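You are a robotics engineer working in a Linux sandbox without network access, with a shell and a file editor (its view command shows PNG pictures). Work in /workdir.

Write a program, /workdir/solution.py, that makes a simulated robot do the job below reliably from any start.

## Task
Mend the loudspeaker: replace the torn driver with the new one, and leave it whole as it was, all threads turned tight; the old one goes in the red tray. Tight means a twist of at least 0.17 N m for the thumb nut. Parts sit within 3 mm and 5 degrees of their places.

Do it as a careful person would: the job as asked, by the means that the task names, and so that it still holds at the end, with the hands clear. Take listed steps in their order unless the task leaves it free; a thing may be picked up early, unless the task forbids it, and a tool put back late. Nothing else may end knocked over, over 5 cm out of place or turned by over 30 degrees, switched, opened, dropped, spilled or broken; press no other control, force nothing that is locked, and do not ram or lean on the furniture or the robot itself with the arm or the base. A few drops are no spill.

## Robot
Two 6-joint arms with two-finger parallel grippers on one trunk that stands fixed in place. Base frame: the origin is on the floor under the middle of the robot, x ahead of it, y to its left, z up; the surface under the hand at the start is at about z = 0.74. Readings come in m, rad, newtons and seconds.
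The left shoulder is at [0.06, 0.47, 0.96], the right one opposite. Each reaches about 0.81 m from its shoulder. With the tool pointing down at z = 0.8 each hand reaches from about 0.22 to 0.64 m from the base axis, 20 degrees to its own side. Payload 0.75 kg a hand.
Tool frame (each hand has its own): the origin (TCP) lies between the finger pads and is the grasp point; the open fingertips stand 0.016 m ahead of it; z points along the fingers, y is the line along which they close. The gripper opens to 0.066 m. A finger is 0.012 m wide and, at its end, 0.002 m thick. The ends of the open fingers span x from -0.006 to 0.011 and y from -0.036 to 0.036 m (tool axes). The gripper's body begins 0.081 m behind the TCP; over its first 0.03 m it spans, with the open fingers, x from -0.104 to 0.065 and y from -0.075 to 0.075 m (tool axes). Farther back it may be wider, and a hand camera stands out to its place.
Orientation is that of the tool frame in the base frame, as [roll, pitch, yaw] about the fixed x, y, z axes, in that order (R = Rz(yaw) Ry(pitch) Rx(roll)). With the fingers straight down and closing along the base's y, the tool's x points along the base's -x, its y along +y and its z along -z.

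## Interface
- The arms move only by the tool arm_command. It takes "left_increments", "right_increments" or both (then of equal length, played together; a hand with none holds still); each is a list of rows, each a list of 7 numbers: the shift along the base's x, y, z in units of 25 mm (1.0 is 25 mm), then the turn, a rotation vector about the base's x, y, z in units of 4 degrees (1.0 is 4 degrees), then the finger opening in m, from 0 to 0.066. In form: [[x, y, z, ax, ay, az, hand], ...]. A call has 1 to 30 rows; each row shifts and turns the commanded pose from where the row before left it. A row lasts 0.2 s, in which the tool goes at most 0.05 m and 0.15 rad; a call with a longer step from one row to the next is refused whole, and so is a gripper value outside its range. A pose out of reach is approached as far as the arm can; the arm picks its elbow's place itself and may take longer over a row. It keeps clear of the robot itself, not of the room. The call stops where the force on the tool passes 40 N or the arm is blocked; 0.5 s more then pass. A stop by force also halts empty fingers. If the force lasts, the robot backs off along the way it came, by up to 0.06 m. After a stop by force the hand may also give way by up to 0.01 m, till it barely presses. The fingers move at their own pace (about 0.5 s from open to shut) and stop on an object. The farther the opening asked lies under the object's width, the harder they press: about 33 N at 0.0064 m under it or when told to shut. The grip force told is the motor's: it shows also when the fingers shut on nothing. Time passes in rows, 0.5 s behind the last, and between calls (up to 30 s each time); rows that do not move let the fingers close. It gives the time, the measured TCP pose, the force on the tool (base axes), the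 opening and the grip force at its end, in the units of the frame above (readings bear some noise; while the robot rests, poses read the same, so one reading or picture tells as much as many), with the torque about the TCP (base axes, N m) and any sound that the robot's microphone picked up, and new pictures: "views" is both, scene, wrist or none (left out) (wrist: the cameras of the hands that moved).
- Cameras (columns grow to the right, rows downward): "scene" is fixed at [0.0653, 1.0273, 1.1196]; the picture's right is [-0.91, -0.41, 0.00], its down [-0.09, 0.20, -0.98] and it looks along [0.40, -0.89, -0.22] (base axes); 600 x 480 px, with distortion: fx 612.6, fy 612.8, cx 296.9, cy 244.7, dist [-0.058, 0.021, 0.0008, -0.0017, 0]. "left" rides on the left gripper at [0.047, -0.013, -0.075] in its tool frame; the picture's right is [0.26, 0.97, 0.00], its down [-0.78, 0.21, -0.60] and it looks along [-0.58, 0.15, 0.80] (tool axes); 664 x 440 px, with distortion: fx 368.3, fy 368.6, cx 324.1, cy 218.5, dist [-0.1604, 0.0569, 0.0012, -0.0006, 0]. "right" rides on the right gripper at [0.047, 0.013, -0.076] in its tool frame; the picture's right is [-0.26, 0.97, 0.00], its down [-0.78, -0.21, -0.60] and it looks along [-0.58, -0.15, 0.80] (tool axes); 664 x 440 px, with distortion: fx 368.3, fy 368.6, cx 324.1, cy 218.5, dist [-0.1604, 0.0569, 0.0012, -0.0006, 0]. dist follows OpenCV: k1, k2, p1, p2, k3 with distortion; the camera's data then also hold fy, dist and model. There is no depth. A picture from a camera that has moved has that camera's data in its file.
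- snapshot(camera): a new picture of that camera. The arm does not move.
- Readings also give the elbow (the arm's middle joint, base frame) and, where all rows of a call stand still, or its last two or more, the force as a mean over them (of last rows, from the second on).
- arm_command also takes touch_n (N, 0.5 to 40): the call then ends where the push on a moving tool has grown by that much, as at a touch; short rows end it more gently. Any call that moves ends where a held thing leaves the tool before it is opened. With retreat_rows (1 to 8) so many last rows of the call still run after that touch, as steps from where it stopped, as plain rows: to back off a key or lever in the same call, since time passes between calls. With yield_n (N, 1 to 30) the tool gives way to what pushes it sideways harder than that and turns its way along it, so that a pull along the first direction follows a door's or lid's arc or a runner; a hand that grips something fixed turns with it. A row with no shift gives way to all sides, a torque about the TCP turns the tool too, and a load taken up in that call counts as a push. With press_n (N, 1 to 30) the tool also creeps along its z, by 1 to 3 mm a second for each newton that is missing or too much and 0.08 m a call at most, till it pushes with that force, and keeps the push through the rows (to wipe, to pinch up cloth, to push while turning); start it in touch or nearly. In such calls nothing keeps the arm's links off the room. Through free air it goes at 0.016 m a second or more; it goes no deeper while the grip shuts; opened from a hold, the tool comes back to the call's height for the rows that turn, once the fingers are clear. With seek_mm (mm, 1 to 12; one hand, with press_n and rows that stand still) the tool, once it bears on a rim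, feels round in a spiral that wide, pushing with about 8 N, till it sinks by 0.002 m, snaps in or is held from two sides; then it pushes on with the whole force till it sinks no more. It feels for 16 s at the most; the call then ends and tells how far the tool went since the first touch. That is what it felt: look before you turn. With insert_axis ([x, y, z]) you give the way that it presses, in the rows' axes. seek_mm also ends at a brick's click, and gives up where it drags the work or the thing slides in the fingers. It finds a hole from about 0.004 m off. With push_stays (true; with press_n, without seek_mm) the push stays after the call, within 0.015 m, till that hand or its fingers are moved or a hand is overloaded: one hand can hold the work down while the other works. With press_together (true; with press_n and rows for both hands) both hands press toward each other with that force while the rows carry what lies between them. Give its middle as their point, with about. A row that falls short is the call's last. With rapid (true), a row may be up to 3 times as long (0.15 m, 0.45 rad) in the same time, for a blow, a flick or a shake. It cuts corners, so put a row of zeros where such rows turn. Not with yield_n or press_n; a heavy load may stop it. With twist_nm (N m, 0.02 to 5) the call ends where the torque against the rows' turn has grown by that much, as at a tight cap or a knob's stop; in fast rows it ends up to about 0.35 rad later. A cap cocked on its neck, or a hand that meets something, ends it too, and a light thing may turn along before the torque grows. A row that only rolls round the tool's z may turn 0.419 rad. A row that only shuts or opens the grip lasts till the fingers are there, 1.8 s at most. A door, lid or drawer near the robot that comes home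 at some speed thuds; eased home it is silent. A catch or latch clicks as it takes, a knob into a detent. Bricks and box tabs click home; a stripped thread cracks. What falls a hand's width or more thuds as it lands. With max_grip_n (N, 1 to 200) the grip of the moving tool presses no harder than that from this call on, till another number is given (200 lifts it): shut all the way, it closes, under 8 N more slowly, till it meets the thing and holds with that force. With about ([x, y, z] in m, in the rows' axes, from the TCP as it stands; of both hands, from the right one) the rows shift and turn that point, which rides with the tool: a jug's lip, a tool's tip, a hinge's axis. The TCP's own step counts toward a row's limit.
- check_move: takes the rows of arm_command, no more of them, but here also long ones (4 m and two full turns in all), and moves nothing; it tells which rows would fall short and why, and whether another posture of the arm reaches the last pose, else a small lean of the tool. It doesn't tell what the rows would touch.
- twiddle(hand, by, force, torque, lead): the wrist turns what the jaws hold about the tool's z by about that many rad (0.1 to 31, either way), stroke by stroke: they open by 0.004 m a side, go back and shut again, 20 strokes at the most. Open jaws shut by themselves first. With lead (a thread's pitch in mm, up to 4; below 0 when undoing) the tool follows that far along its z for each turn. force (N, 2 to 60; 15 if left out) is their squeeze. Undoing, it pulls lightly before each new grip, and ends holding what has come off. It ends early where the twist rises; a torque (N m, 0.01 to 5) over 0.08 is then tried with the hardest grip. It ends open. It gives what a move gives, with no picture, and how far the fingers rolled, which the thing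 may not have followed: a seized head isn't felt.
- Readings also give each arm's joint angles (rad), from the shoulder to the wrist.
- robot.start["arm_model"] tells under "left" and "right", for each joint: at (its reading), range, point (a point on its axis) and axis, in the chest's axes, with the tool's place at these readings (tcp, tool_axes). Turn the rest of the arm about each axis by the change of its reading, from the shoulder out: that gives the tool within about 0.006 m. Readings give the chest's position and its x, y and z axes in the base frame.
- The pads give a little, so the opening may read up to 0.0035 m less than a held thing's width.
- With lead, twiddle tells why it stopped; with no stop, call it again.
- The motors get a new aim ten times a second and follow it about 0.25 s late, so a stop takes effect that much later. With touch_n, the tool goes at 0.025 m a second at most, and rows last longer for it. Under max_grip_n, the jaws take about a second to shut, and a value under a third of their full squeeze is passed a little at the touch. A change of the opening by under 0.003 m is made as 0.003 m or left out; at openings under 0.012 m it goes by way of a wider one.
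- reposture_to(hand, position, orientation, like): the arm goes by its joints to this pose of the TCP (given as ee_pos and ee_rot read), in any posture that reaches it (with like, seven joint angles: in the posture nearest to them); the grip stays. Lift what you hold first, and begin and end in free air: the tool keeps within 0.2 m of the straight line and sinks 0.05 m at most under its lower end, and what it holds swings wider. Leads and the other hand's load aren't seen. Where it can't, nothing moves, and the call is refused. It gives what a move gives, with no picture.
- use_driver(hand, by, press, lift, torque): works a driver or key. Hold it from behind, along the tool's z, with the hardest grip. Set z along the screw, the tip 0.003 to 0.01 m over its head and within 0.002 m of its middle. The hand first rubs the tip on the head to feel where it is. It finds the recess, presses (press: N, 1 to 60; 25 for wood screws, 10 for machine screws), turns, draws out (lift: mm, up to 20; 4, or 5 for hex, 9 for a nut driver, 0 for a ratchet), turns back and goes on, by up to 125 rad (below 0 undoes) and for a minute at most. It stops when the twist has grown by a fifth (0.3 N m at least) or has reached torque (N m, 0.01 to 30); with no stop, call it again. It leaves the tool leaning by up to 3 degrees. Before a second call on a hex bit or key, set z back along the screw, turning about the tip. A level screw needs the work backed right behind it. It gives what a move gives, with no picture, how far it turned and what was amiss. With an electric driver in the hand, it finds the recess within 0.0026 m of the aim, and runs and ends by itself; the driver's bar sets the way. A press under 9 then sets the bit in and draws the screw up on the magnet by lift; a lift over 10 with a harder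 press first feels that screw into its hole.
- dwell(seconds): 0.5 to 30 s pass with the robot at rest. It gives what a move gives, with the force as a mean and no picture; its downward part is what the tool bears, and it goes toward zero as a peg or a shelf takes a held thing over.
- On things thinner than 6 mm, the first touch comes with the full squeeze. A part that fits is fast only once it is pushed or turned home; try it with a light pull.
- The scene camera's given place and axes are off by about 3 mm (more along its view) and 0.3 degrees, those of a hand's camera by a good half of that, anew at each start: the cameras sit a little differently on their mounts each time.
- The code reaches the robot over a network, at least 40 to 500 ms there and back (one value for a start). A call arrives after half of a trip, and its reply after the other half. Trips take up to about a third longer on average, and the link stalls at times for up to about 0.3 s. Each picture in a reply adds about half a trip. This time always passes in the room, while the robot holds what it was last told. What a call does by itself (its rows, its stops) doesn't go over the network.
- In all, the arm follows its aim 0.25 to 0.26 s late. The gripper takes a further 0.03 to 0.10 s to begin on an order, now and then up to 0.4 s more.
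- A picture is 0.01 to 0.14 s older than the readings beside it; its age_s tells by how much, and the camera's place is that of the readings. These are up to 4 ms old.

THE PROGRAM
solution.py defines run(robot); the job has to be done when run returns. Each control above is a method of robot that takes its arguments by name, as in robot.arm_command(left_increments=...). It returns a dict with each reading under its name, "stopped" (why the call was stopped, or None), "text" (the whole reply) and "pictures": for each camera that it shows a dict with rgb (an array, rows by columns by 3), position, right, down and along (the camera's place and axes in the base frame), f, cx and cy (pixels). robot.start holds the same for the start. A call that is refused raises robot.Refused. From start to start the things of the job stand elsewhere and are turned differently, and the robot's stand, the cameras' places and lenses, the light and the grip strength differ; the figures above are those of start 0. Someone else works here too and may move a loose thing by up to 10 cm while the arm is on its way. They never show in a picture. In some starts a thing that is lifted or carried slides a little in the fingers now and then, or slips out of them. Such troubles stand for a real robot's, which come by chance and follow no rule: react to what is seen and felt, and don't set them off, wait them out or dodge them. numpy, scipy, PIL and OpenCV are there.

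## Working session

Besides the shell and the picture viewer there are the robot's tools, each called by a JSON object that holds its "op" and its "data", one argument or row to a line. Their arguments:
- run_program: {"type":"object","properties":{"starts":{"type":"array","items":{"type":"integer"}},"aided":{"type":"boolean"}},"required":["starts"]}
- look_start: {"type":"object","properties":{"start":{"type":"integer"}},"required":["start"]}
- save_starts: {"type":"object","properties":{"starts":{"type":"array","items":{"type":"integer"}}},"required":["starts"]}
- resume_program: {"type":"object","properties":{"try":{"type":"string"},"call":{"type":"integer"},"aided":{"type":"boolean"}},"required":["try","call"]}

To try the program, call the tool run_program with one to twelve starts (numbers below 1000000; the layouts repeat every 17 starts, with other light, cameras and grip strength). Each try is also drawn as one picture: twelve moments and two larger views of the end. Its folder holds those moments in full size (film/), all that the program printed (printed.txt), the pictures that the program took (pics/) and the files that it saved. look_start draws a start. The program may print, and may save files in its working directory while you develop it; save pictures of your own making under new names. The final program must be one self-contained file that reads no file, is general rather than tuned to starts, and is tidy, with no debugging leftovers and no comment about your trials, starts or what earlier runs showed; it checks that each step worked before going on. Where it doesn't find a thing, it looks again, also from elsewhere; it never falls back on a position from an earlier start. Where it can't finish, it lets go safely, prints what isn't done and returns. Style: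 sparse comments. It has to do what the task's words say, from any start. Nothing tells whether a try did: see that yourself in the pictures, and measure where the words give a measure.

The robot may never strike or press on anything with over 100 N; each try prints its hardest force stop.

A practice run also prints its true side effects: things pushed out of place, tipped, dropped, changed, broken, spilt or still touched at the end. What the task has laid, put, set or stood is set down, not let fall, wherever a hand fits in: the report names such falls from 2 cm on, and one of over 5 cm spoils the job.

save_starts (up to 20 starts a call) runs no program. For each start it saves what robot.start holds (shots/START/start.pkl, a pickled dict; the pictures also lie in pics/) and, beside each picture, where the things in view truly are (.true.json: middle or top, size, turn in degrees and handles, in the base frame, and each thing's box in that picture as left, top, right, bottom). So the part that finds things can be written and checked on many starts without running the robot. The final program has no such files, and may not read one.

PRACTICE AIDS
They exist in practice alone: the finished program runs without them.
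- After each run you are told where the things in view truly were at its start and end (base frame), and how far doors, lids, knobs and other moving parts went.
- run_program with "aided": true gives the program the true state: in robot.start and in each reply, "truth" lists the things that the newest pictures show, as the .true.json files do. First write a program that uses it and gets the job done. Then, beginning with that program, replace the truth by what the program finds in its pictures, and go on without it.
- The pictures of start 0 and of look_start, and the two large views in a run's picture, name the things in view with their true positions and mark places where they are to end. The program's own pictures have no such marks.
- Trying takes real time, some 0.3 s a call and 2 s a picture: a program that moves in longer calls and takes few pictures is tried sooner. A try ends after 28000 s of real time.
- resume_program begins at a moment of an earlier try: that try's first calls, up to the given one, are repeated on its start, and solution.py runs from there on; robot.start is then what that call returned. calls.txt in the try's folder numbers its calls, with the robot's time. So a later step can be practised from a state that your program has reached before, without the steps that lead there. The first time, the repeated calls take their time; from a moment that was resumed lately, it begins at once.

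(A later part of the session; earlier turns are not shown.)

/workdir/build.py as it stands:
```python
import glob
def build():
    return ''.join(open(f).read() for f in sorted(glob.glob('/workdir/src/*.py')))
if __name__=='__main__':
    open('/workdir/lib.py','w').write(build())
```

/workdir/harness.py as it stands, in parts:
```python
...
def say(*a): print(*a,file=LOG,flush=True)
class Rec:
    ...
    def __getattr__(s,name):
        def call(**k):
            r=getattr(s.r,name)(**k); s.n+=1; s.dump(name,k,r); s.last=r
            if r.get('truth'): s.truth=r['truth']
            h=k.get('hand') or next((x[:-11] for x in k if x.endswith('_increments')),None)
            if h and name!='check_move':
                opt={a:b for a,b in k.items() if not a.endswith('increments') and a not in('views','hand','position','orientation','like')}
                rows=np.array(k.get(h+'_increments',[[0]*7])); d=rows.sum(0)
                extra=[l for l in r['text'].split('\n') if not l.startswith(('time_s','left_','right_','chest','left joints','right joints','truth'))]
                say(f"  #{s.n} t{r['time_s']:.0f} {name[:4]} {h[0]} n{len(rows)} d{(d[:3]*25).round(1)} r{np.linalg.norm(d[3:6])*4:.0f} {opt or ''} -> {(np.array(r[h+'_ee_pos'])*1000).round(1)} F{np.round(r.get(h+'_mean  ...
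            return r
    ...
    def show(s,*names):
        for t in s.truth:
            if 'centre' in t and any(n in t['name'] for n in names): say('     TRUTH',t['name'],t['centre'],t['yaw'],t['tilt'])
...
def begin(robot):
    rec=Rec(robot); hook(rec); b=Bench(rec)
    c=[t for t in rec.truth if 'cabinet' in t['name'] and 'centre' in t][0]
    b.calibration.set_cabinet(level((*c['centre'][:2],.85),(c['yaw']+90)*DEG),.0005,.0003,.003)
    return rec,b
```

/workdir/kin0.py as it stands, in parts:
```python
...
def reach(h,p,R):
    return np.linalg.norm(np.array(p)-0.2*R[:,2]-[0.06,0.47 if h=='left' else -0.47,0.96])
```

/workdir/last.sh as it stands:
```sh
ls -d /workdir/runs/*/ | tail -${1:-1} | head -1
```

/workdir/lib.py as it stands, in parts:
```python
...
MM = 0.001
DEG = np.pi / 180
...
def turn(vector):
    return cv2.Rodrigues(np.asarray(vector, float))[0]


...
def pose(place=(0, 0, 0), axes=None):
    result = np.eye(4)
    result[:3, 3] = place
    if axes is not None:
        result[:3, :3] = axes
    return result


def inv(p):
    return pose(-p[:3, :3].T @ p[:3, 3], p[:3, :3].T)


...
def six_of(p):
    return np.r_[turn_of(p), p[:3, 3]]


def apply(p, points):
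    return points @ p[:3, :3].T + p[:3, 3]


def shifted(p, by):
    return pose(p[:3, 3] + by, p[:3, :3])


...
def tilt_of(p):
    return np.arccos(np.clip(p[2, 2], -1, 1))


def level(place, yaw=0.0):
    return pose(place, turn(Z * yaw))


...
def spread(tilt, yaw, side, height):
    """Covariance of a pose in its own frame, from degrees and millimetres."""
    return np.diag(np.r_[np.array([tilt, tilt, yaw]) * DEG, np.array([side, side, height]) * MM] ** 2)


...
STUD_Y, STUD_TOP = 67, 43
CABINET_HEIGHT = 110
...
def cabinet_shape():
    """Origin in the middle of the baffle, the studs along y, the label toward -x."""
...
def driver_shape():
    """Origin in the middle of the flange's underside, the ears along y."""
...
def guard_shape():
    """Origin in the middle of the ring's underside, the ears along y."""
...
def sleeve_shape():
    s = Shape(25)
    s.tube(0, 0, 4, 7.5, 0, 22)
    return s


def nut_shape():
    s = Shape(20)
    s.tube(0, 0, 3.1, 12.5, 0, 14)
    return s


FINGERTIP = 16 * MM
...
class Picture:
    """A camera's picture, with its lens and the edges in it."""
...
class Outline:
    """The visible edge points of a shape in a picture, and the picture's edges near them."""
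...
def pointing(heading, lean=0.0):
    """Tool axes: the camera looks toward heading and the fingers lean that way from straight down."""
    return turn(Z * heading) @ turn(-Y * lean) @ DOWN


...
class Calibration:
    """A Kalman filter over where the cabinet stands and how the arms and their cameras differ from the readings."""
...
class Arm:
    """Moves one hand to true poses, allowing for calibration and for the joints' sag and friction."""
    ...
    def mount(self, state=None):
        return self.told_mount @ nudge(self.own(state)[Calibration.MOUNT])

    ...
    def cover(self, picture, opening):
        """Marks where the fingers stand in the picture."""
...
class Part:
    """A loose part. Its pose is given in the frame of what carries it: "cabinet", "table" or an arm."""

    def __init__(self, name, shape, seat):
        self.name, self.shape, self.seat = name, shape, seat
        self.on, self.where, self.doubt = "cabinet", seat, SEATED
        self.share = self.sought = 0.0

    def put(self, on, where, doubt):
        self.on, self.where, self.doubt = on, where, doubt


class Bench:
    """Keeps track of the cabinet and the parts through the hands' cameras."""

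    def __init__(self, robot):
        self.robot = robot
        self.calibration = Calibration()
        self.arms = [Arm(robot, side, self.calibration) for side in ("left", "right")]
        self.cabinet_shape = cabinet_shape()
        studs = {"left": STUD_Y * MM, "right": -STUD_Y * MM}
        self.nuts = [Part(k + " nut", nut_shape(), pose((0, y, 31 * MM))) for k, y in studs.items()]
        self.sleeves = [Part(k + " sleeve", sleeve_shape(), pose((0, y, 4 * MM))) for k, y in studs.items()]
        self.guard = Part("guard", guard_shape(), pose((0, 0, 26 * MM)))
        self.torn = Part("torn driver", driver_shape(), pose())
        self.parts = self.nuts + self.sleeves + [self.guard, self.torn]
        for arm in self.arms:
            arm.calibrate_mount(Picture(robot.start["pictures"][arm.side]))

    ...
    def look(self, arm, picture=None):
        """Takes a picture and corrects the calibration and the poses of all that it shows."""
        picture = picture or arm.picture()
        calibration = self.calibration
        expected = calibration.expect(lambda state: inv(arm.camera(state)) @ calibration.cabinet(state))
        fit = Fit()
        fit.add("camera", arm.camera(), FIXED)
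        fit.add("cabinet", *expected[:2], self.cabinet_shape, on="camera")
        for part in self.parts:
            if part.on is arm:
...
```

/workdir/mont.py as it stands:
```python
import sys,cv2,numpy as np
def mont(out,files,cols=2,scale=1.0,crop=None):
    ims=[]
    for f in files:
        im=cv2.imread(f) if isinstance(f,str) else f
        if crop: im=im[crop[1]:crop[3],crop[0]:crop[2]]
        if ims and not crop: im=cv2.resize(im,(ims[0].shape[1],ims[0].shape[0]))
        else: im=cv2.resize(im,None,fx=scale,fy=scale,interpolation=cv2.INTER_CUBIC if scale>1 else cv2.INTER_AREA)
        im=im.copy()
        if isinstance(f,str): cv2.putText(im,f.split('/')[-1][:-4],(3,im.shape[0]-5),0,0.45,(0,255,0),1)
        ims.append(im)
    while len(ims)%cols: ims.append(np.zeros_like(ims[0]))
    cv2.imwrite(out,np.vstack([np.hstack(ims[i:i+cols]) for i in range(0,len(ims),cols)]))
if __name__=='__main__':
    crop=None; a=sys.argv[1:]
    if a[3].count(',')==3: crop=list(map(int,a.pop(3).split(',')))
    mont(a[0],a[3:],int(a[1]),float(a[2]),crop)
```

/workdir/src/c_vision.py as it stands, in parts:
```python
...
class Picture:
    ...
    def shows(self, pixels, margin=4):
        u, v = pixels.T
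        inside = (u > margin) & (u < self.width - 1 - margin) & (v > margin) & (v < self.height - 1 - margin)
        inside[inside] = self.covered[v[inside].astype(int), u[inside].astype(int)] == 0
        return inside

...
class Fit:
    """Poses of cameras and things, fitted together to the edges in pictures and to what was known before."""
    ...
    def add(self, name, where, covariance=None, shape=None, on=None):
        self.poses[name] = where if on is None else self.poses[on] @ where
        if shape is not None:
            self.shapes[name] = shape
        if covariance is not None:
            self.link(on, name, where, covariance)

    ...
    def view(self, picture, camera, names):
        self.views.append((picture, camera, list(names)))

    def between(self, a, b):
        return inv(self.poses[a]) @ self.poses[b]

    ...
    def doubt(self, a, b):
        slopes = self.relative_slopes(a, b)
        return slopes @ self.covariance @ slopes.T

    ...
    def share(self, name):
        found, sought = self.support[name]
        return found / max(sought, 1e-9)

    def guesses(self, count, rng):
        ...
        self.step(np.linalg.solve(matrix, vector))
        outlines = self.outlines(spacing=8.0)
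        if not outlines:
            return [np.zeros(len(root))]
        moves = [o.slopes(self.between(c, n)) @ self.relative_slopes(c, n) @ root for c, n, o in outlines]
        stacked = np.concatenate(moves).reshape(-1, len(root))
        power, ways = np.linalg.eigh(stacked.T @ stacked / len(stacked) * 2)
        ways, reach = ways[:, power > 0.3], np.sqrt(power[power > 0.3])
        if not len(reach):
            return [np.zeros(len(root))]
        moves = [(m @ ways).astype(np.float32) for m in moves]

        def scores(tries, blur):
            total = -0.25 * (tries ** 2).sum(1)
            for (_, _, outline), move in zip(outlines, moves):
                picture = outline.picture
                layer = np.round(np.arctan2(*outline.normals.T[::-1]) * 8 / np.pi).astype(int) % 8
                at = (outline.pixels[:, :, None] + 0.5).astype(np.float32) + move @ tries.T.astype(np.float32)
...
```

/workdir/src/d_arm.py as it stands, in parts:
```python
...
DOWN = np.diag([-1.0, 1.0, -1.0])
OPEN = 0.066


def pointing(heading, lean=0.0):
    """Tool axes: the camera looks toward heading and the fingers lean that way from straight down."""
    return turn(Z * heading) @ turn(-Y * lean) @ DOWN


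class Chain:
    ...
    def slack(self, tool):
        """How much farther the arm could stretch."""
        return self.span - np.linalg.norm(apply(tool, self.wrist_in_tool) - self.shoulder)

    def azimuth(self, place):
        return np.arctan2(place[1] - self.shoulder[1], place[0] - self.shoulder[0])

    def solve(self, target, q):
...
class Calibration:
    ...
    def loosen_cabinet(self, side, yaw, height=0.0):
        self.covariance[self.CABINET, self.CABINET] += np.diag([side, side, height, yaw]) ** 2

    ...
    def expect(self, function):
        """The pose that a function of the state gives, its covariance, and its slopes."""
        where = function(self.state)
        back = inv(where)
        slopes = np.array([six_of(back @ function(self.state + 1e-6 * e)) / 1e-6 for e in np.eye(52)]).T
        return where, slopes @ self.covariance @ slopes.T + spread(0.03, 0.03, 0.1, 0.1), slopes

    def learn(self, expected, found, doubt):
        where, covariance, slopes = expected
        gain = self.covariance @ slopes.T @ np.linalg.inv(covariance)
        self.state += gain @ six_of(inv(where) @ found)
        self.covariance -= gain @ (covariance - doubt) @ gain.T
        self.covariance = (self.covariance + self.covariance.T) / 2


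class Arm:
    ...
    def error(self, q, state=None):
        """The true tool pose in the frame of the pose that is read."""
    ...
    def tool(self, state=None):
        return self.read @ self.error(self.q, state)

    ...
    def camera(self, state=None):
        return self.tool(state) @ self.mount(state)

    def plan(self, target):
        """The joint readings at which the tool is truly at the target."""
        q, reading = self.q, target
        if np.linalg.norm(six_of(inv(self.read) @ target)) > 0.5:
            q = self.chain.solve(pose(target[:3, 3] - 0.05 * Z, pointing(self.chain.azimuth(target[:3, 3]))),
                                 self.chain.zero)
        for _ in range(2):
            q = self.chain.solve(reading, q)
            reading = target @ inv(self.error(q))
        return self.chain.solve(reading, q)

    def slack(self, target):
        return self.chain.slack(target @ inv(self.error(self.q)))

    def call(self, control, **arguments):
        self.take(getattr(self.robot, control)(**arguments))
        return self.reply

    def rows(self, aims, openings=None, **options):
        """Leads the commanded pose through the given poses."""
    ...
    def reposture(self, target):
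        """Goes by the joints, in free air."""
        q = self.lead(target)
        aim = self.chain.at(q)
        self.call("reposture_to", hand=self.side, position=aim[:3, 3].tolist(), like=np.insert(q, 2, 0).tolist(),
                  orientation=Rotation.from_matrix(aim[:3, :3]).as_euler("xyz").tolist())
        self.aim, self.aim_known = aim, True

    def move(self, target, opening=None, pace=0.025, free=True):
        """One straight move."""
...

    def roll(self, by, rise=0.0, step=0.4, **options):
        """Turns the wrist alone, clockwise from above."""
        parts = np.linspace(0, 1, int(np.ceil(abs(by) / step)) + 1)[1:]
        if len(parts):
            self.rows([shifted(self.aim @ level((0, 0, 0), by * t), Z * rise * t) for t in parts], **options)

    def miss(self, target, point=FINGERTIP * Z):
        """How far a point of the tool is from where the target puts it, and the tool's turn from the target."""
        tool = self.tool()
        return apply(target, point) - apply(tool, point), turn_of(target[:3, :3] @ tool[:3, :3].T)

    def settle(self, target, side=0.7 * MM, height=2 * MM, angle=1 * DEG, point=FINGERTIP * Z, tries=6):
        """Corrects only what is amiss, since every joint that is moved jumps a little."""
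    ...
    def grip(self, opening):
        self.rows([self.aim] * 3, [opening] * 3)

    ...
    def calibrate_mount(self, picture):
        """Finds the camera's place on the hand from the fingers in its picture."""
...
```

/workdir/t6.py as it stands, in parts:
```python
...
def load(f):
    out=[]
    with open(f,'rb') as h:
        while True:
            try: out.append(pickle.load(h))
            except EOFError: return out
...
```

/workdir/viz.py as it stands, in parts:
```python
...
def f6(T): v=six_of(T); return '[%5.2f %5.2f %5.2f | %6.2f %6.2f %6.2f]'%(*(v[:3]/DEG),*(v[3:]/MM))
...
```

```bash
cd /workdir && grep -n -A42 "^6 free nut" $(sh last.sh)log.txt | cut -c1-210; cd $(sh last.sh); ls ov | tr '\n' ' '
```

```text
166:6 free nut [-0.01  0.02  0.01 |  -0.78 -67.04  36.75]
167-  #73 t106 arm_ r n3 d[0. 0. 0.] r0  -> [404.5 -72.4 907.1] F[-2.8 -3.2 -0.3] T[0.04, -0.02, 0.03] w23.8 g13
168-    gripped [ 0.00  0.00  0.09 |  -0.41 -65.78  55.48] tilt 0.7
169-  #74 t106 arm_ r n1 d[0. 0. 7.] r0  -> [404.3 -72.6 907.6] F[-1.3 -0.1 -8.1] T[0.13, -0.09, 0.05] w23.9 g13
170-  #75 t110 arm_ r n14 d[0.  0.  0.9] r309  -> [406.1 -73.8 911.3] F[-1.1 -0.8 -0.4] T[0.0, 0.02, 0.01] w23.7 g13
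171-    rolled [ 0.00  0.00  0.09 |  -0.46 -68.82  59.82] tilt 1.1
172-   rose 4.340205386928586
173-  look #76 r 1.9s cab 0.67/120 jump [-0.22 -0.19 -0.60 |   0.02  -2.69   0.13] rn:0.54/107 rs:0.30/19 gg:0.66/966 td:0.77/414
174-     TRUTH thumb nut [0.411, 0.06, 0.888] -92.0 0
175-     TRUTH thumb nut [0.405, -0.073, 0.896] 162.0 2
176-     TRUTH loudspeaker cabinet [0.408, -0.007, 0.816] -92.0 0
177-7 held nut [-0.01 -0.04  0.01 |  -0.96 -67.04  39.22]
178-  #77 t112 arm_ r n3 d[ 0.  0. -7.] r0  -> [406.8 -72.  909.5] F[1.1 1.5 0.9] T[-0.06, 0.06, 0.02] w35.7 g0
179-  #78 t115 arm_ r n14 d[0. 0. 0.] r309  -> [405.8 -72.9 907. ] F[ 0.9 -1.1  0.5] T[-0.08, 0.08, 0.0] w35.7 g0
180-    back [ 0.00  0.00  0.10 |  -0.67 -67.73  55.49] tilt 0.8
181-  look #79 r 1.5s cab 0.78/208 jump [-0.21  0.17 -0.51 |  -1.05  -2.38  -0.25] rn:0.60/170 rs:0.59/4 gg:0.70/816 td:0.73/345
182-     TRUTH thumb nut [0.411, 0.06, 0.888] -92.0 0
183-     TRUTH thumb nut [0.405, -0.074, 0.894] 162.0 0
184-7 free nut [ 0.02 -0.04  0.01 |  -0.65 -67.13  37.27]
185-  #80 t116 arm_ r n2 d[-0.7 -0.7  8.7] r1  -> [405.9 -72.9 907. ] F[ 3.6  2.7 -1.1] T[-0.01, -0.01, 0.0] w35.7 g0
186-      miss [-1.4  0.1  1.8] [-0.  -0.   0.2] dq [-0.  0. -0.  0.  0.  4.] lag [  0. -35.  10.  -2. -14.   2.] sag [-20. -10.   2.]
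187-  #81 t118 arm_ r n2 d[-1.  -1.2  1.7] r0  -> [405.3 -74.1 908.4] F[ 3.7  3.7 -0.5] T[-0.08, 0.05, 0.02] w35.7 g0
188-      miss [0.  0.4 0.4] [ 0. -0.  0.] dq [-1. -7.  7. -0. -0. -1.] lag [  1. -36.  10.  -2. -14.   3.] sag [-20. -10.   2.]
189-  #82 t119 arm_ r n3 d[0. 0. 0.] r0  -> [404.8 -73.7 908.7] F[ 3.   3.5 -0.1] T[0.0, -0.01, -0.03] w24.2 g17
190-    gripped [ 0.00  0.00  0.11 |  -0.40 -66.67  57.21] tilt 0.6
191-  #83 t120 arm_ r n1 d[0. 0. 7.] r0  -> [404.4 -74.5 911.7] F[ 0.7  1.6 -3.7] T[0.11, -0.12, 0.0] w24.2 g16
192-  #84 t123 arm_ r n14 d[0.  0.  0.9] r309  -> [404.3 -75.1 915.8] F[ 1.9  2.2 -1.2] T[0.06, 0.03, 0.03] w23.9 g16
193-    rolled [ 0.00  0.00  0.11 |  -2.04 -69.81  64.34] tilt 1.0
194-   rose 7.132196356763543
195-  look #85 r 1.9s cab 0.57/142 jump [-0.25 -0.05 -0.45 |   0.47  -2.07  -0.19] rn:0.15/117 rs:0.25/18 gg:0.67/914 td:0.78/406
196-     TRUTH thumb nut [0.411, 0.06, 0.888] -92.0 0
197-     TRUTH thumb nut [0.403, -0.074, 0.901] 107.0 1
198-     TRUTH loudspeaker cabinet [0.408, -0.007, 0.816] -92.0 0
199-8 held nut [ 0.02 -0.04  0.01 |  -0.65 -67.13  38.13]
200-  #86 t125 arm_ r n3 d[ 0.  0. -7.] r0  -> [404.6 -74.9 913.9] F[3.  3.4 0.4] T[-0.06, 0.07, 0.02] w35.8 g0
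201-  #87 t128 arm_ r n14 d[0. 0. 0.] r309  -> [404.2 -75.2 912.6] F[ 2.8  4.2 -0.3] T[-0.07, 0.07, 0.02] w35.8 g0
202-    back [ 0.00  0.00  0.12 |  -2.10 -69.78  61.16] tilt 0.7
203-  look #88 r 1.5s cab 0.76/218 jump [-0.18  0.06 -0.57 |  -0.47  -1.92  -0.01] rn:0.13/168 gg:0.70/724 td:0.75/309
204-     TRUTH thumb nut [0.411, 0.06, 0.888] -92.0 0
205-     TRUTH thumb nut [0.451, -0.342, 0.753] -62.0 90
206-8 free nut [ 0.02 -0.04  0.01 |  -0.65 -67.13  38.13]
207-  #89 t130 arm_ r n2 d[ 3.4  3.8 -5.4] r0  -> [406.5 -72.8 916.3] F[-3.  -3.  -0.4] T[-0.09, 0.05, 0.0] w35.8 g0
208-      miss [-1.7  0.1 -6.6] [-0.1  0.9  0.4] dq [-1. -2. -9.  1. -5.  6.] lag [  1.  -0. -11.  -2. -12.   5.] sag [-20. -10.   2.]
0003.jpg 0005.jpg 0013.jpg 0020.jpg 0023.jpg 0029.jpg 0032.jpg 0037.jpg 0040.jpg 0044.jpg 0047.jpg 0053.jpg 0056.jpg 0060.jpg 0063.jpg 0069.jpg 0072.jpg 0076.jpg 0079.jpg 0085.jpg 0088.jpg 0096.jpg 0099.jpg 0107.jpg 0110.jpg 0114.jpg 0117.jpg 0124.jpg 0127.jpg 0132.jpg 0135.jpg 0143.jpg 0146.jpg 0152.jpg 
```

```bash
cd /workdir && cat > t7.py <<'EOF'
from viz import *
class Fake: pass
st=pickle.load(open('shots/0/start.pkl','rb')); r=Fake(); r.start=st
cal=Calibration()
for side in('right',):
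    arm=Arm(r,side,cal); pic=Picture(st['pictures'][side]); arm.cover(pic,.020)
    sh=driver_shape()
    print(side,'rows lean, cols heading; points on ear+ / ear- / all')
    for lean in(0,8,15,20,25):
        o=[]
        for h in(-60,-45,-30,-15,0,15,30,45,60,90):
            R=pointing(h*DEG,lean*DEG); T=pose(np.array([0,0,.003])-R@np.array([.003,0,.011]),R)
            ol=Outline(pic,sh,inv(T@arm.mount()),[])
            y=ol.points[:,1]; o.append('%3d/%3d/%3d'%((y>.058).sum(),(y<-.058).sum(),len(y)))
        print('%2d'%lean,' '.join(o))
EOF
python3 t7.py; python3 mont.py v/a.png 2 0.66 $(sh last.sh)ov/{0013,0020,0023,0076}.jpg
```

```text
right rows lean, cols heading; points on ear+ / ear- / all
 0   0/ 14/647   0/  0/642  17/  0/642 105/ 32/763 151/ 94/857  56/124/799   0/152/774   0/105/728   0/ 16/652  53/  0/688
 8   0/ 13/614   0/  0/609  21/  0/619 114/ 32/741 149/ 95/830  63/129/780   0/142/742   0/102/696   0/ 22/620  45/  0/646
15   0/ 11/604   0/  0/603  24/  0/601 119/ 32/732 147/ 93/811  68/130/775   0/128/713   0/121/706   0/ 29/608  33/  0/618
20   0/ 10/608   0/  0/601  28/  0/618 128/ 33/757 146/ 93/812  75/130/778   3/116/711   0/125/717   0/ 44/616  28/  0/624
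25   0/  9/635   0/  0/631  42/  0/654 139/ 33/793 142/ 91/839  83/130/820  10/113/740   0/110/722   0/ 60/639  21/  0/641
```

View /workdir/v/a.png

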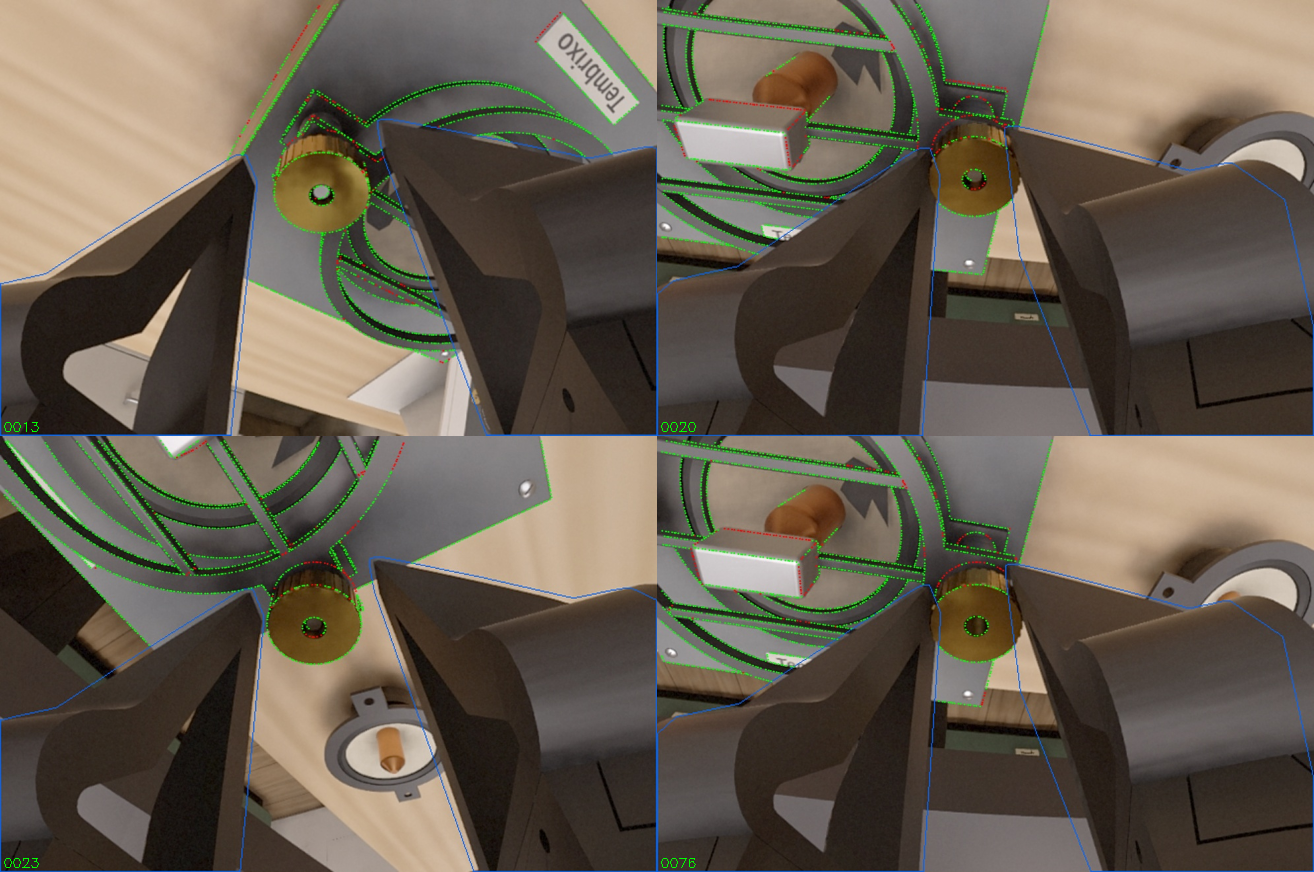

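```bash
cd /workdir && python3 - <<'EOF'
s=open('src/d_arm.py').read()
s=s.replace('''def pointing(heading, lean=0.0):
    """Tool axes: the camera looks toward heading and the fingers lean that way from straight down."""
    return turn(Z * heading) @ turn(-Y * lean) @ DOWN
''','''PAD = np.array([2.5, 0, 11]) * MM
ON_AXIS = np.array([0, 0, 11]) * MM


def pointing(heading, lean=0.0):
    """Tool axes: the camera looks toward heading and the fingers lean that way from straight down."""
    return turn(Z * heading) @ turn(-Y * lean) @ DOWN


def holding(point, axes, pad=PAD):
    return pose(point - axes @ pad, axes)


def heading_of(tool):
    return np.arctan2(-tool[0, 1], tool[1, 1])
''').replace("OPEN = 0.066\n\n\nPAD","OPEN = 0.066\nPAD")
a=s.index('    def plan(self'); b=s.index('    def call(self')
s=s[:a]+'''    def plan(self, target):
        """The joint readings at which the tool is truly at the target."""
        q, reading = self.q, target
        if np.linalg.norm(six_of(inv(self.read) @ target)) > 0.5:
            q = np.array([self.chain.azimuth(target[:3, 3]), 0.4, 1.4, 0, 1.3, 0])
        for _ in range(2):
            q = self.chain.solve(reading, q)
            reading = target @ inv(self.error(q))
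        return self.chain.solve(reading, q)

    def lean_for(self, points, heading, most=45 * DEG):
        """The least lean with which the pads reach all the points, or None."""
        back = inv(self.error(self.plan(holding(points[0], pointing(heading, 10 * DEG)))))
        for lean in np.arange(0, most, DEG):
            if all(self.chain.slack(holding(p, pointing(heading, lean)) @ back) > 7 * MM for p in points):
                return lean
        return None

'''+s[b:]
s=s.replace('''    def roll(self, by, rise=0.0, step=0.4, **options):
        """Turns the wrist alone, clockwise from above."""
        parts = np.linspace(0, 1, int(np.ceil(abs(by) / step)) + 1)[1:]
        if len(parts):
            self.rows([shifted(self.aim @ level((0, 0, 0), by * t), Z * rise * t) for t in parts], **options)
''','''    def rolled(self, by, rise=0.0, step=0.41, start=None):
        """Commanded poses that turn the wrist alone, clockwise from above."""
        start = self.aim if start is None else start
        count = int(np.ceil(max(abs(by) / step, abs(rise) / (0.5 * MM), 1)))
        return [shifted(start @ level((0, 0, 0), by * t), Z * rise * t) for t in np.linspace(0, 1, count + 1)[1:]]
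''')
s=s.replace("point=FINGERTIP * Z","point=PAD")
s=s.replace('''        self.rows([self.aim] * 3, [opening] * 3)''','''        self.rows([self.aim] * 2, [opening] * 2)''')
open('src/d_arm.py','w').write(s)

s=open('src/c_vision.py').read()
s=s.replace('''        if not len(reach):
            return''','''        if not len(reach) or reach.max() < 2.5:
            return''')
open('src/c_vision.py','w').write(s)

h=open('harness.py').read()
h=h.replace("r=getattr(s.r,name)(**k); s.n+=1;","t0=time.time(); r=getattr(s.r,name)(**k); s.wall[name]=s.wall.get(name,0)+time.time()-t0; s.n+=1;").replace("s.n=0;","s.n=0; s.wall={}; s.t0=time.time();")
h=h.replace('''f"  #{s.n} t{r['time_s']:.0f}''','''f"  #{s.n} t{r['time_s']:.0f}''')
open('harness.py','w').write(h)
EOF
cat > src/e_bench.py <<'EOF'


# ---------------------------------------------------------------- what is where

FIXED = spread(1e-3, 1e-3, 1e-3, 1e-3)
SEATED = spread(0.2, 0.7, 0.6, 0.2)
THREADED = spread(0.3, 0.1, 0.15, 0.6)


class Part:
    """A loose part. Its pose is given in the frame of what carries it: "cabinet", "table" or an arm."""

    def __init__(self, name, shape, seat, hold, width, doubt=SEATED):
        self.name, self.shape = name, shape
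        self.seat, self.hold, self.width = pose(np.array(seat) * MM), Z * hold * MM, width * MM
        self.put("cabinet", self.seat, doubt, on_studs=True)
        self.share = self.sought = 0.0

    def put(self, on, where, doubt, on_studs=False):
        self.on, self.where, self.doubt, self.on_studs = on, where, doubt, on_studs

    def expected(self):
        if self.on_studs:
            return level([*self.seat[:2, 3], self.where[2, 3]])
        return self.where

    @property
    def seen(self):
        return self.share > 0.35 and self.sought > 15


class Bench:
    """Keeps track of the cabinet and the parts through the hands' cameras."""

    def __init__(self, robot):
        self.robot = robot
        self.calibration = Calibration()
        self.arms = [Arm(robot, side, self.calibration) for side in ("left", "right")]
        self.cabinet_shape = cabinet_shape()
        studs = {"left": STUD_Y, "right": -STUD_Y}
        self.nuts = [Part(k + " nut", nut_shape(), (0, y, 31), 9, 25, THREADED) for k, y in studs.items()]
        self.sleeves = [Part(k + " sleeve", sleeve_shape(), (0, y, 4), 14, 15) for k, y in studs.items()]
        self.guard = Part("guard", guard_shape(), (0, 0, 26), 13, 31)
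        self.torn = Part("torn driver", driver_shape(), (0, 0, 0), 3, 20)
        self.parts = self.nuts + self.sleeves + [self.guard, self.torn]
        for arm in self.arms:
            arm.calibrate_mount(Picture(robot.start["pictures"][arm.side]))

    @property
    def cabinet(self):
        return self.calibration.cabinet()

    @property
    def table_height(self):
        return self.cabinet[2, 3] - CABINET_HEIGHT * MM

    def place_of(self, part):
        if isinstance(part.on, Arm):
            return part.on.tool() @ part.where
        return self.cabinet @ part.where if part.on == "cabinet" else part.where

    def jostled(self):
        self.calibration.loosen_cabinet(1.5 * MM, 1 * DEG)

    def look(self, arm, picture=None):
        """Takes a picture and corrects the calibration and the poses of all that it shows."""
        picture = picture or arm.picture()
        calibration = self.calibration
        expected = calibration.expect(lambda state: inv(arm.camera(state)) @ calibration.cabinet(state))
        fit = Fit()
        fit.add("camera", arm.camera(), FIXED)
        fit.add("cabinet", *expected[:2], self.cabinet_shape, on="camera")
        for part in self.parts:
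            if part.on is arm:
                fit.add(part.name, inv(arm.mount()) @ part.where, part.doubt, part.shape, on="camera")
            elif part.on == "cabinet":
                fit.add(part.name, part.expected(), part.doubt, part.shape, on="cabinet")
            elif part.on == "table" and np.linalg.norm(part.where[:3, 3] - arm.camera()[:3, 3]) < 0.3:
                fit.add(part.name, part.where, part.doubt, part.shape)
        fit.view(picture, "camera", fit.shapes)
        fit.solve()
        self.cabinet_seen = fit.support["cabinet"][0] > 25 and fit.share("cabinet") > 0.35
        if self.cabinet_seen:
            calibration.learn(expected, fit.between("camera", "cabinet"), fit.doubt("camera", "cabinet"))
        for part in self.parts:
            part.share = part.sought = 0.0
            if part.name in fit.poses:
                part.share, part.sought = fit.share(part.name), fit.support[part.name][1]
                if part.seen and part.on == "cabinet":
                    part.where = fit.between("cabinet", part.name)
                elif part.seen:
                    part.where = (arm.mount() if part.on is arm else arm.camera()) @ fit.between("camera", part.name)
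        return fit
EOF
python3 build.py; cat > solution.py <<'EOF'
import sys; sys.path.insert(0,'/workdir')
from harness import *
def run(robot):
    rec,b=begin(robot); L,R=b.arms; nut=b.nuts[1]
    L.reposture(pose([.27,.38,1.0],pointing(-.4)))
    C=lambda h=0: apply(b.place_of(nut),nut.hold)+Z*h
    az=R.chain.azimuth(C()); lean=R.lean_for([C(.02)],az); say('lean',lean/DEG)
    at=lambda roll,h=0: holding(C(h),pointing(az,lean)@turn(Z*roll),ON_AXIS)
    R.reposture(shifted(at(0,.055),[-.04,-.03,0])); b.look(R)
    R.move(at(0,.02),.04); b.look(R)
    R.rows(R.rolled(2.85-R.q[5]))
    R.move(at(R.q[5]),pace=.01)
    rel=lambda s: say('   ',s,((apply(R.tool(),ON_AXIS)-C())/MM).round(1),'tilt %.1f'%(tilt_of(R.tool()@pose(axes=DOWN))/DEG))
    def centre(): R.settle(at(R.q[5]),side=1.5*MM,height=2.7*MM,angle=2*DEG,point=ON_AXIS,tries=4); rel('centred')
    def stroke(by,w=.021,**k):
        a=R.rolled(by); c=R.rolled(-by,start=a[-1])
        R.rows([R.aim]+a+[a[-1]]+c,[w]*(1+len(a))+[.036]*(1+len(c)),**k); b.jostled(); rel('stroked')
    for k in range(7):
        centre(); stroke(-5.7)
        nut.where=shifted(nut.where,[0,0,.87*MM]); b.look(R); rec.show('nut','cab'); say(k,'nut',f6(nut.where))
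    centre(); R.grip(.020)
    nut.put(R,inv(R.tool())@b.place_of(nut),spread(2,.1,1,1))
    R.rows(R.rolled(-2.85,rise=.012)); b.jostled(); b.look(R); rec.show('nut','cab')
    N=lambda: inv(b.cabinet)@b.place_of(nut)
    say('nut',(N()[:3,3]/MM).round(1),tilt_of(N())/DEG)
    def goal(z):
        p=b.place_of(nut); ax=np.cross(p[:3,2],Z); g=pose(apply(b.cabinet,np.array([0,-.067,z])),turn(ax)@p[:3,:3]); return g@inv(nut.where)
    R.move(goal(.055),pace=.005); R.move(shifted(goal(.06),[-.02,0,0])); b.look(R)
    R.move(goal(.050)); P=nut.where[:3,3]; R.settle(goal(.050),point=P); b.look(R); R.settle(goal(.050),point=P); say('nut',(N()[:3,3]/MM).round(1),tilt_of(N())/DEG)
    R.rows([shifted(R.aim,-Z*.003*k) for k in range(1,7)]); b.jostled(); b.look(R); rec.show('nut','cab'); say('nut',(N()[:3,3]/MM).round(1),tilt_of(N())/DEG)
    if N()[2,3]>.039: return
    R.rows(R.rolled(2.85-R.q[5])); b.jostled(); b.look(R); rec.show('nut','cab'); say('nut',(N()[:3,3]/MM).round(1),tilt_of(N())/DEG)
    nut.put('cabinet',N(),THREADED,True); R.grip(.036); R.rows(R.rolled(-2.85-R.q[5]))
    for k in range(9):
        centre(); stroke(5.7)
        nut.where=shifted(nut.where,[0,0,-.87*MM]); b.look(R); rec.show('nut','cab'); say(k,'nut',f6(nut.where))
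        if nut.where[2,3]<.032: break
    centre(); R.grip(.012); hard=0
    for k in range(60):
        R.rows(R.rolled(.03 if hard else .2)); lag=R.chain.solve(R.aim,R.q)[5]-R.q[5]; say('     q5 %.3f lag %.3f T %.2f'%(R.q[5],lag,R.torque[2]))
        if abs(R.torque[2])>.12: hard=1
        if abs(R.torque[2])>1.0 or R.q[5]>2.8: break
    b.jostled(); b.look(R); rec.show('nut','cab')
    R.grip(.04); say(rec.wall,time.time()-rec.t0)
EOF
```

```text
(no output)
```

{"op": "run_program", "data": {
  "starts": [0],
  "aided": true
}}

```text
start 0: the program ran to its end; ended at 87 s after 44 calls; force stops 0; side effects: mo nut2 is still touched; picture: runs/012_start0/film.png
truly, at the start (base frame, m): new driver middle [0.364, -0.266, 0.774], turned -99.0 degrees; spacer sleeve middle [0.41, 0.067, 0.865], turned -90.0 degrees; spacer sleeve middle [0.41, -0.067, 0.865], turned -90.0 degrees; speaker guard middle [0.41, 0.0, 0.885], turned -90.0 degrees; thumb nut middle [0.41, 0.067, 0.888], turned -90.0 degrees; thumb nut middle [0.41, -0.067, 0.888], turned -90.0 degrees; torn driver middle [0.41, 0.0, 0.836], turned -90.0 degrees; red tray top [0.393, 0.32, 0.745], turned -109.0 degrees; loudspeaker cabinet middle [0.41, 0.0, 0.816], turned -90.0 degrees; red tray middle [0.393, 0.32, 0.754], turned -109.0 degrees; loudspeaker leaflet middle [0.637, 0.403, 0.873], turned -90.0 degrees
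truly, at the end (base frame, m): new driver middle [0.364, -0.266, 0.774], turned -99.0 degrees; spacer sleeve middle [0.41, 0.066, 0.865], turned -90.0 degrees; spacer sleeve middle [0.41, -0.068, 0.865], turned -90.0 degrees; speaker guard middle [0.41, -0.001, 0.885], turned -90.0 degrees; thumb nut middle [0.41, 0.066, 0.888], turned -90.0 degrees; thumb nut middle [0.412, -0.065, 0.899], turned 122.0 degrees; torn driver middle [0.41, -0.001, 0.836], turned -90.0 degrees; red tray top [0.393, 0.32, 0.745], turned -109.0 degrees; loudspeaker cabinet middle [0.41, -0.001, 0.816], turned -90.0 degrees; red tray middle [0.393, 0.32, 0.754], turned -109.0 degrees; fittings tray middle [0.375, -0.1, 0.578], turned -90.0 degrees; loudspeaker leaflet middle [0.637, 0.403, 0.873], turned -90.0 degrees; valve tray middle [0.375, 0.195, 0.579], turned -90.0 degrees
```

```bash
cd /workdir && grep -vE "miss|0\.0[56][0-9], 0.888\]" $(sh last.sh)log.txt | cut -c1-170 | grep -vE "arm_ r n[12] |look #" | head -150; tail -5 $(sh last.sh)log.txt
```

```text
  #1 t2 repo l n1 d[0 0 0] r0  -> [ 270.4  379.3 1002.4] F[ 1.8 -0.2  0.7] T[-0.01, -0.01, -0.01] w65.9 g0
lean 0.0
  #2 t4 repo r n1 d[0 0 0] r0  -> [368.3 -98.2 953.4] F[-1.4 -1.9 -0.8] T[-0.04, 0.09, -0.04] w65.9 g0
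  #4 t6 arm_ r n4 d[ 39.3  27.2 -33.2] r2  -> [408.2 -71.3 918.9] F[-2.9 -3.8 -1.5] T[0.03, -0.06, 0.02] w40.0 g0
  #6 t8 arm_ r n7 d[0. 0. 0.] r163  -> [409.2 -69.9 920.4] F[-3.4 -3.8 -0.8] T[0.05, -0.05, 0.03] w40.0 g0
  #7 t9 arm_ r n3 d[ -0.1   1.7 -19.8] r1  -> [411.6 -67.6 903.8] F[0.7 0.  1.3] T[-0.07, 0.05, 0.07] w40.0 g0
    centred [ 1.  -0.6 -2. ] tilt 0.3
  #9 t17 arm_ r n30 d[0. 0. 0.] r0  -> [408.9 -70.8 899.3] F[2.2 2.5 0.6] T[-0.06, 0.08, -0.02] w35.6 g0
    stroked [-0.7 -2.2 -3.5] tilt 0.4
     TRUTH thumb nut [0.41, -0.067, 0.889] -144.0 0
     TRUTH loudspeaker cabinet [0.41, 0.0, 0.816] -90.0 0
0 nut [-0.00  0.11  0.00 |   0.02 -67.00  31.87]
    centred [-0.1 -0.4 -1.4] tilt 0.3
  #12 t26 arm_ r n30 d[0. 0. 0.] r0  -> [408.9 -68.1 901.2] F[-1.5 -0.6  0.1] T[0.06, 0.0, -0.01] w36.3 g0
    stroked [-1.   0.2 -2.2] tilt 0.7
     TRUTH thumb nut [0.41, -0.067, 0.889] 166.0 0
     TRUTH loudspeaker cabinet [0.41, 0.0, 0.816] -90.0 0
1 nut [ 0.01  0.04 -0.00 |   0.01 -67.03  32.65]
    centred [-0.8  0.4 -1.7] tilt 0.8
  #15 t34 arm_ r n30 d[0. 0. 0.] r0  -> [409.9 -67.  904.4] F[1.8 1.7 0.2] T[-0.07, 0.07, 0.03] w35.7 g0
    stroked [0.3 1.4 0.3] tilt 0.5
     TRUTH thumb nut [0.41, -0.067, 0.89] 134.0 0
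     TRUTH loudspeaker cabinet [0.41, 0.0, 0.816] -90.0 0
2 nut [ 0.03  0.08  0.00 |   0.03 -67.03  33.58]
    centred [-0.6  1.1 -2.6] tilt 0.7
  #18 t43 arm_ r n30 d[0. 0. 0.] r0  -> [410.2 -68.3 904.2] F[1.2 2.7 0. ] T[0.01, 0.04, 0.05] w35.8 g0
    stroked [ 0.6  0.5 -0.8] tilt 0.4
     TRUTH thumb nut [0.41, -0.068, 0.891] 93.0 0
     TRUTH loudspeaker cabinet [0.41, -0.001, 0.816] -90.0 0
3 nut [-0.02  0.05 -0.00 |   0.03 -67.00  34.48]
    centred [ 0.9  0.4 -1.7] tilt 0.4
  #20 t50 arm_ r n30 d[0. 0. 0.] r0  -> [409.7 -68.7 904.7] F[-0.4 -1.3 -0.3] T[-0.03, -0.02, 0.01] w36.0 g0
    stroked [ 0.4  0.  -1.2] tilt 0.3
     TRUTH thumb nut [0.41, -0.068, 0.892] 47.0 0
     TRUTH loudspeaker cabinet [0.41, -0.001, 0.816] -90.0 0
4 nut [-0.01  0.07  0.00 |   0.03 -66.97  35.48]
    centred [ 0.3 -0.  -2.3] tilt 0.3
  #22 t58 arm_ r n30 d[0. 0. 0.] r0  -> [409.9 -68.3 907.2] F[ 0.8  2.  -0.4] T[-0.05, 0.07, 0.02] w35.7 g0
    stroked [0.5 0.4 0.2] tilt 0.2
     TRUTH thumb nut [0.41, -0.068, 0.893] -5.0 0
     TRUTH loudspeaker cabinet [0.41, -0.001, 0.816] -90.0 0
5 nut [ 0.03  0.03  0.00 |   0.06 -66.99  36.30]
    centred [ 0.6  0.7 -0.7] tilt 0.2
  #24 t65 arm_ r n30 d[0. 0. 0.] r0  -> [410.1 -68.5 908.3] F[-0.2 -0.3  0.5] T[0.0, 0.02, 0.05] w35.6 g0
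    stroked [0.8 0.5 0.4] tilt 0.2
     TRUTH thumb nut [0.41, -0.068, 0.894] -53.0 0
     TRUTH loudspeaker cabinet [0.41, -0.001, 0.816] -90.0 0
6 nut [ 0.06  0.05  0.00 |   0.11 -67.09  37.23]
    centred [ 0.3  0.5 -0.5] tilt 0.3
  #27 t72 arm_ r n24 d[ 0.  0. 12.] r163  -> [409.8 -69.  915.6] F[-1.1 -1.1 -2.1] T[0.07, -0.04, -0.02] w23.9 g19
      held right nut [-0.00  0.32 -113.97 |  -0.33   0.43  19.41]
     TRUTH thumb nut [0.41, -0.068, 0.897] 115.0 0
     TRUTH loudspeaker cabinet [0.41, -0.001, 0.816] -90.0 0
nut [  0.1 -65.8  45. ] 0.8125749368516954
  #29 t74 arm_ r n4 d[-0.2 -2.4 10.1] r1  -> [410.  -69.2 916.8] F[ 6.1  7.2 -2.2] T[-0.01, -0.07, -0.06] w23.9 g19
      held right nut [-0.00  0.32 -113.97 |  -0.33   0.43  19.41]
  #32 t76 arm_ r n3 d[ 21.9  -1.7 -13.2] r1  -> [409.9 -71.4 923.3] F[-2.8 -3.4 -1.1] T[0.0, -0.06, -0.01] w23.9 g18
      held right nut [-0.00  0.32 -113.97 |  -0.33   0.43  19.41]
nut [ -0.5 -67.   49.6] 0.2162248980988894
  #43 t87 arm_ r n6 d[  0.   0. -18.] r0  -> [412.6 -65.8 915.7] F[ 3.1  3.4 12.8] T[-0.1, 0.06, -0.01] w23.7 g17
      held right nut [-0.00  0.32 -113.97 |  -0.33   0.43  19.41]
     TRUTH thumb nut [0.412, -0.065, 0.899] 122.0 14
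     TRUTH loudspeaker cabinet [0.41, -0.001, 0.816] -90.0 0
nut [  3.3 -61.7  45.3] 1.7845739053760614
      held right nut [-0.00  0.32 -113.97 |  -0.33   0.43  19.41]
     TRUTH thumb nut [0.41, 0.066, 0.888] -90.0 0
     TRUTH thumb nut [0.412, -0.065, 0.899] 122.0 14
     TRUTH loudspeaker cabinet [0.41, -0.001, 0.816] -90.0 0
nut [  3.3 -61.7  45.3] 1.7845739053760614
```

```bash
cd /workdir && sed -n '/#27 /,$p' $(sh last.sh)log.txt | cut -c1-190; python3 mont.py v/a.png 2 1.2 250,60,750,420 $(sh last.sh)ov/{0028,0031,0044}.jpg $(ls $(sh last.sh)ov/003[3-9].jpg | head -1); ls $(sh last.sh)ov
```

```text
  #27 t72 arm_ r n24 d[ 0.  0. 12.] r163  -> [409.8 -69.  915.6] F[-1.1 -1.1 -2.1] T[0.07, -0.04, -0.02] w23.9 g19
  look #28 r 1.8s cab 0.70/312 jump [ 0.12  0.05 -0.13 |  -0.07  -0.71  -0.19] rn:0.32/114 gg:0.66/531 td:0.68/308 
      held right nut [-0.00  0.32 -113.97 |  -0.33   0.43  19.41]
     TRUTH thumb nut [0.41, 0.066, 0.888] -90.0 0
     TRUTH thumb nut [0.41, -0.068, 0.897] 115.0 0
     TRUTH loudspeaker cabinet [0.41, -0.001, 0.816] -90.0 0
nut [  0.1 -65.8  45. ] 0.8125749368516954
  #29 t74 arm_ r n4 d[-0.2 -2.4 10.1] r1  -> [410.  -69.2 916.8] F[ 6.1  7.2 -2.2] T[-0.01, -0.07, -0.06] w23.9 g19
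      miss [-1.1 -0.5  8.8] [ 0.1 -0.7  0.1] dq [-3. -1. -2.  7.  3. -2.] lag [ -3. -43.  -1.   3.   3.  -8.] sag [-14. -11.  -1.]
  #30 t75 arm_ r n2 d[-21.3   2.2   4.8] r0  -> [388.3 -69.  924.6] F[ 1.7  2.7 -1.6] T[-0.04, -0.01, 0.01] w23.9 g18
      miss [ 0.  -1.8  6.2] [-0.  -0.7 -0.3] dq [ 31. -64.  87.   1. -22.  26.] lag [ -2. -38.  -2.   3.  -7.   4.] sag [-22.  -8.  -3.]
  look #31 r 1.1s cab 0.71/322 jump [ 0.07  0.10 -0.00 |  -0.03  -0.34   0.09] rn:0.28/110 gg:0.74/372 td:0.72/246 
      held right nut [-0.00  0.32 -113.97 |  -0.33   0.43  19.41]
  #32 t76 arm_ r n3 d[ 21.9  -1.7 -13.2] r1  -> [409.9 -71.4 923.3] F[-2.8 -3.4 -1.1] T[0.0, -0.06, -0.01] w23.9 g18
      miss [ 0.3  0.6 -2.5] [0.1 0.6 0.3] dq [-34.  34. -56.  -1.  -0. -29.] lag [ -2.  -2. -24.   5.  10.  -7.] sag [-16. -14.  -3.]
  #33 t78 arm_ r n2 d[-0.9  1.  -2.5] r1  -> [410.3 -69.9 920.8] F[-2.4 -3.9 -0.7] T[0.03, -0.1, 0.0] w23.9 g19
      miss [-1.2 -0.1  0. ] [-0.2 -0.   0. ] dq [ -0.  16. -21.   4.  14.  -0.] lag [  1.  -8. -14.   1.   6.  -3.] sag [-16. -13.  -3.]
  #34 t78 arm_ r n2 d[0.2 0.2 7.4] r1  -> [410.3 -69.6 919.1] F[2.9 2.7 0.1] T[-0.05, 0.04, 0.01] w23.9 g19
      miss [-1.2 -0.2  1.7] [-0.1  0.1  0. ] dq [ 0.  1.  4.  1. -6.  1.] lag [  1. -29.  -6.   0.  -0.  -3.] sag [-16. -13.  -3.]
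  #35 t79 arm_ r n2 d[-0.8 -0.9  1.7] r0  -> [410.3 -69.6 919.2] F[ 2.9  2.2 -1.4] T[-0.04, -0.03, -0.01] w23.9 g18
      miss [-1.2  0.   1.6] [-0.  0.  0.] dq [ 0. -0. -0. -0.  0.  0.] lag [  1. -35.  -1.   0.   0.  -3.] sag [-16. -13.  -3.]
  #36 t80 arm_ r n2 d[-0.8 -0.9  1.6] r0  -> [409.1 -71.1 918.2] F[ 3.9  4.3 -0.2] T[-0.09, 0.05, 0.0] w23.9 g19
      miss [0.8 0.1 2.6] [-0.  -0.4 -0.1] dq [-0. -2.  7.  0.  2. -1.] lag [  1. -40.  -2.   0.  -1.  -2.] sag [-16. -13.  -3.]
  #37 t81 arm_ r n2 d[ 2.2  2.5 -3.5] r0  -> [410.5 -69.4 921.5] F[-2.6 -1.7 -1. ] T[0.08, -0.08, 0.01] w23.9 g19
      miss [-1.5 -0.1 -0.6] [ 0.   0.6 -0. ] dq [ 0. -2. -8. -0. -1.  0.] lag [  1. -16. -21.   0.  11.  -2.] sag [-16. -13.  -3.]
  #38 t82 arm_ r n2 d[-0.4 -0.5  1. ] r1  -> [411.2 -68.7 920.8] F[3.4 3.7 0.6] T[-0.07, 0.05, 0.02] w23.9 g18
      miss [-2.6  0.1  0.7] [-0.   0.3  0. ] dq [-0.  0.  2. -0. -7.  1.] lag [  1. -31.   1.   0.  -3.  -3.] sag [-16. -13.  -3.]
  look #39 r 1.3s cab 0.71/310 jump [ 0.08 -0.03 -0.06 |   0.10   0.07  -0.25] rn:0.27/110 gg:0.67/560 td:0.70/306 
      held right nut [-0.00  0.32 -113.97 |  -0.33   0.43  19.41]
  #40 t84 arm_ r n2 d[-1.5 -1.7 -0.1] r0  -> [409.2 -70.6 916.5] F[ 3.7  4.6 -0.3] T[-0.07, 0.03, -0.03] w23.9 g18
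      miss [ 0.2 -0.2  4.3] [-0.  -0.5 -0.1] dq [ 0. -2. 18.  0. -7. -2.] lag [  0. -41.   4.   0.  -7.  -1.] sag [-16.  -6.  -3.]
  #41 t85 arm_ r n2 d[1.5 0.6 7.9] r0  -> [409.  -70.9 919.7] F[ 0.8  0.8 -2.4] T[0.08, -0.06, 0.0] w23.9 g18
      miss [ 0.4 -0.4  0.8] [-0.  -0.1  0. ] dq [-0. -3. -6. -0. 10.  0.] lag [ -1. -41. -12.   0.   1.  -2.] sag [-16.  -6.  -3.]
  #42 t86 arm_ r n2 d[  0.5  -0.2 -13.4] r1  -> [409.2 -70.7 920.2] F[-1.9 -1.4 -0.2] T[0.06, 0.03, 0.0] w23.9 g18
      miss [ 0.4 -0.4 -0.5] [-0.   0.1  0. ] dq [-0.  0. -2. -0.  1.  0.] lag [ -2. -12. -16.   0.   3.  -3.] sag [-16.  -6.  -3.]
nut [ -0.5 -67.   49.6] 0.2162248980988894
  #43 t87 arm_ r n6 d[  0.   0. -18.] r0  -> [412.6 -65.8 915.7] F[ 3.1  3.4 12.8] T[-0.1, 0.06, -0.01] w23.7 g17
  look #44 r 1.6s cab 0.71/304 jump [ 0.09 -0.00 -0.00 |  -0.11   0.17  -0.03] rn:0.30/110 gg:0.65/612 td:0.68/324 
      held right nut [-0.00  0.32 -113.97 |  -0.33   0.43  19.41]
     TRUTH thumb nut [0.41, 0.066, 0.888] -90.0 0
     TRUTH thumb nut [0.412, -0.065, 0.899] 122.0 14
     TRUTH loudspeaker cabinet [0.41, -0.001, 0.816] -90.0 0
nut [  3.3 -61.7  45.3] 1.7845739053760614
0003.jpg
0005.jpg
0010.jpg
0013.jpg
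0016.jpg
0019.jpg
0021.jpg
0023.jpg
0025.jpg
0028.jpg
0031.jpg
0039.jpg
0044.jpg
```

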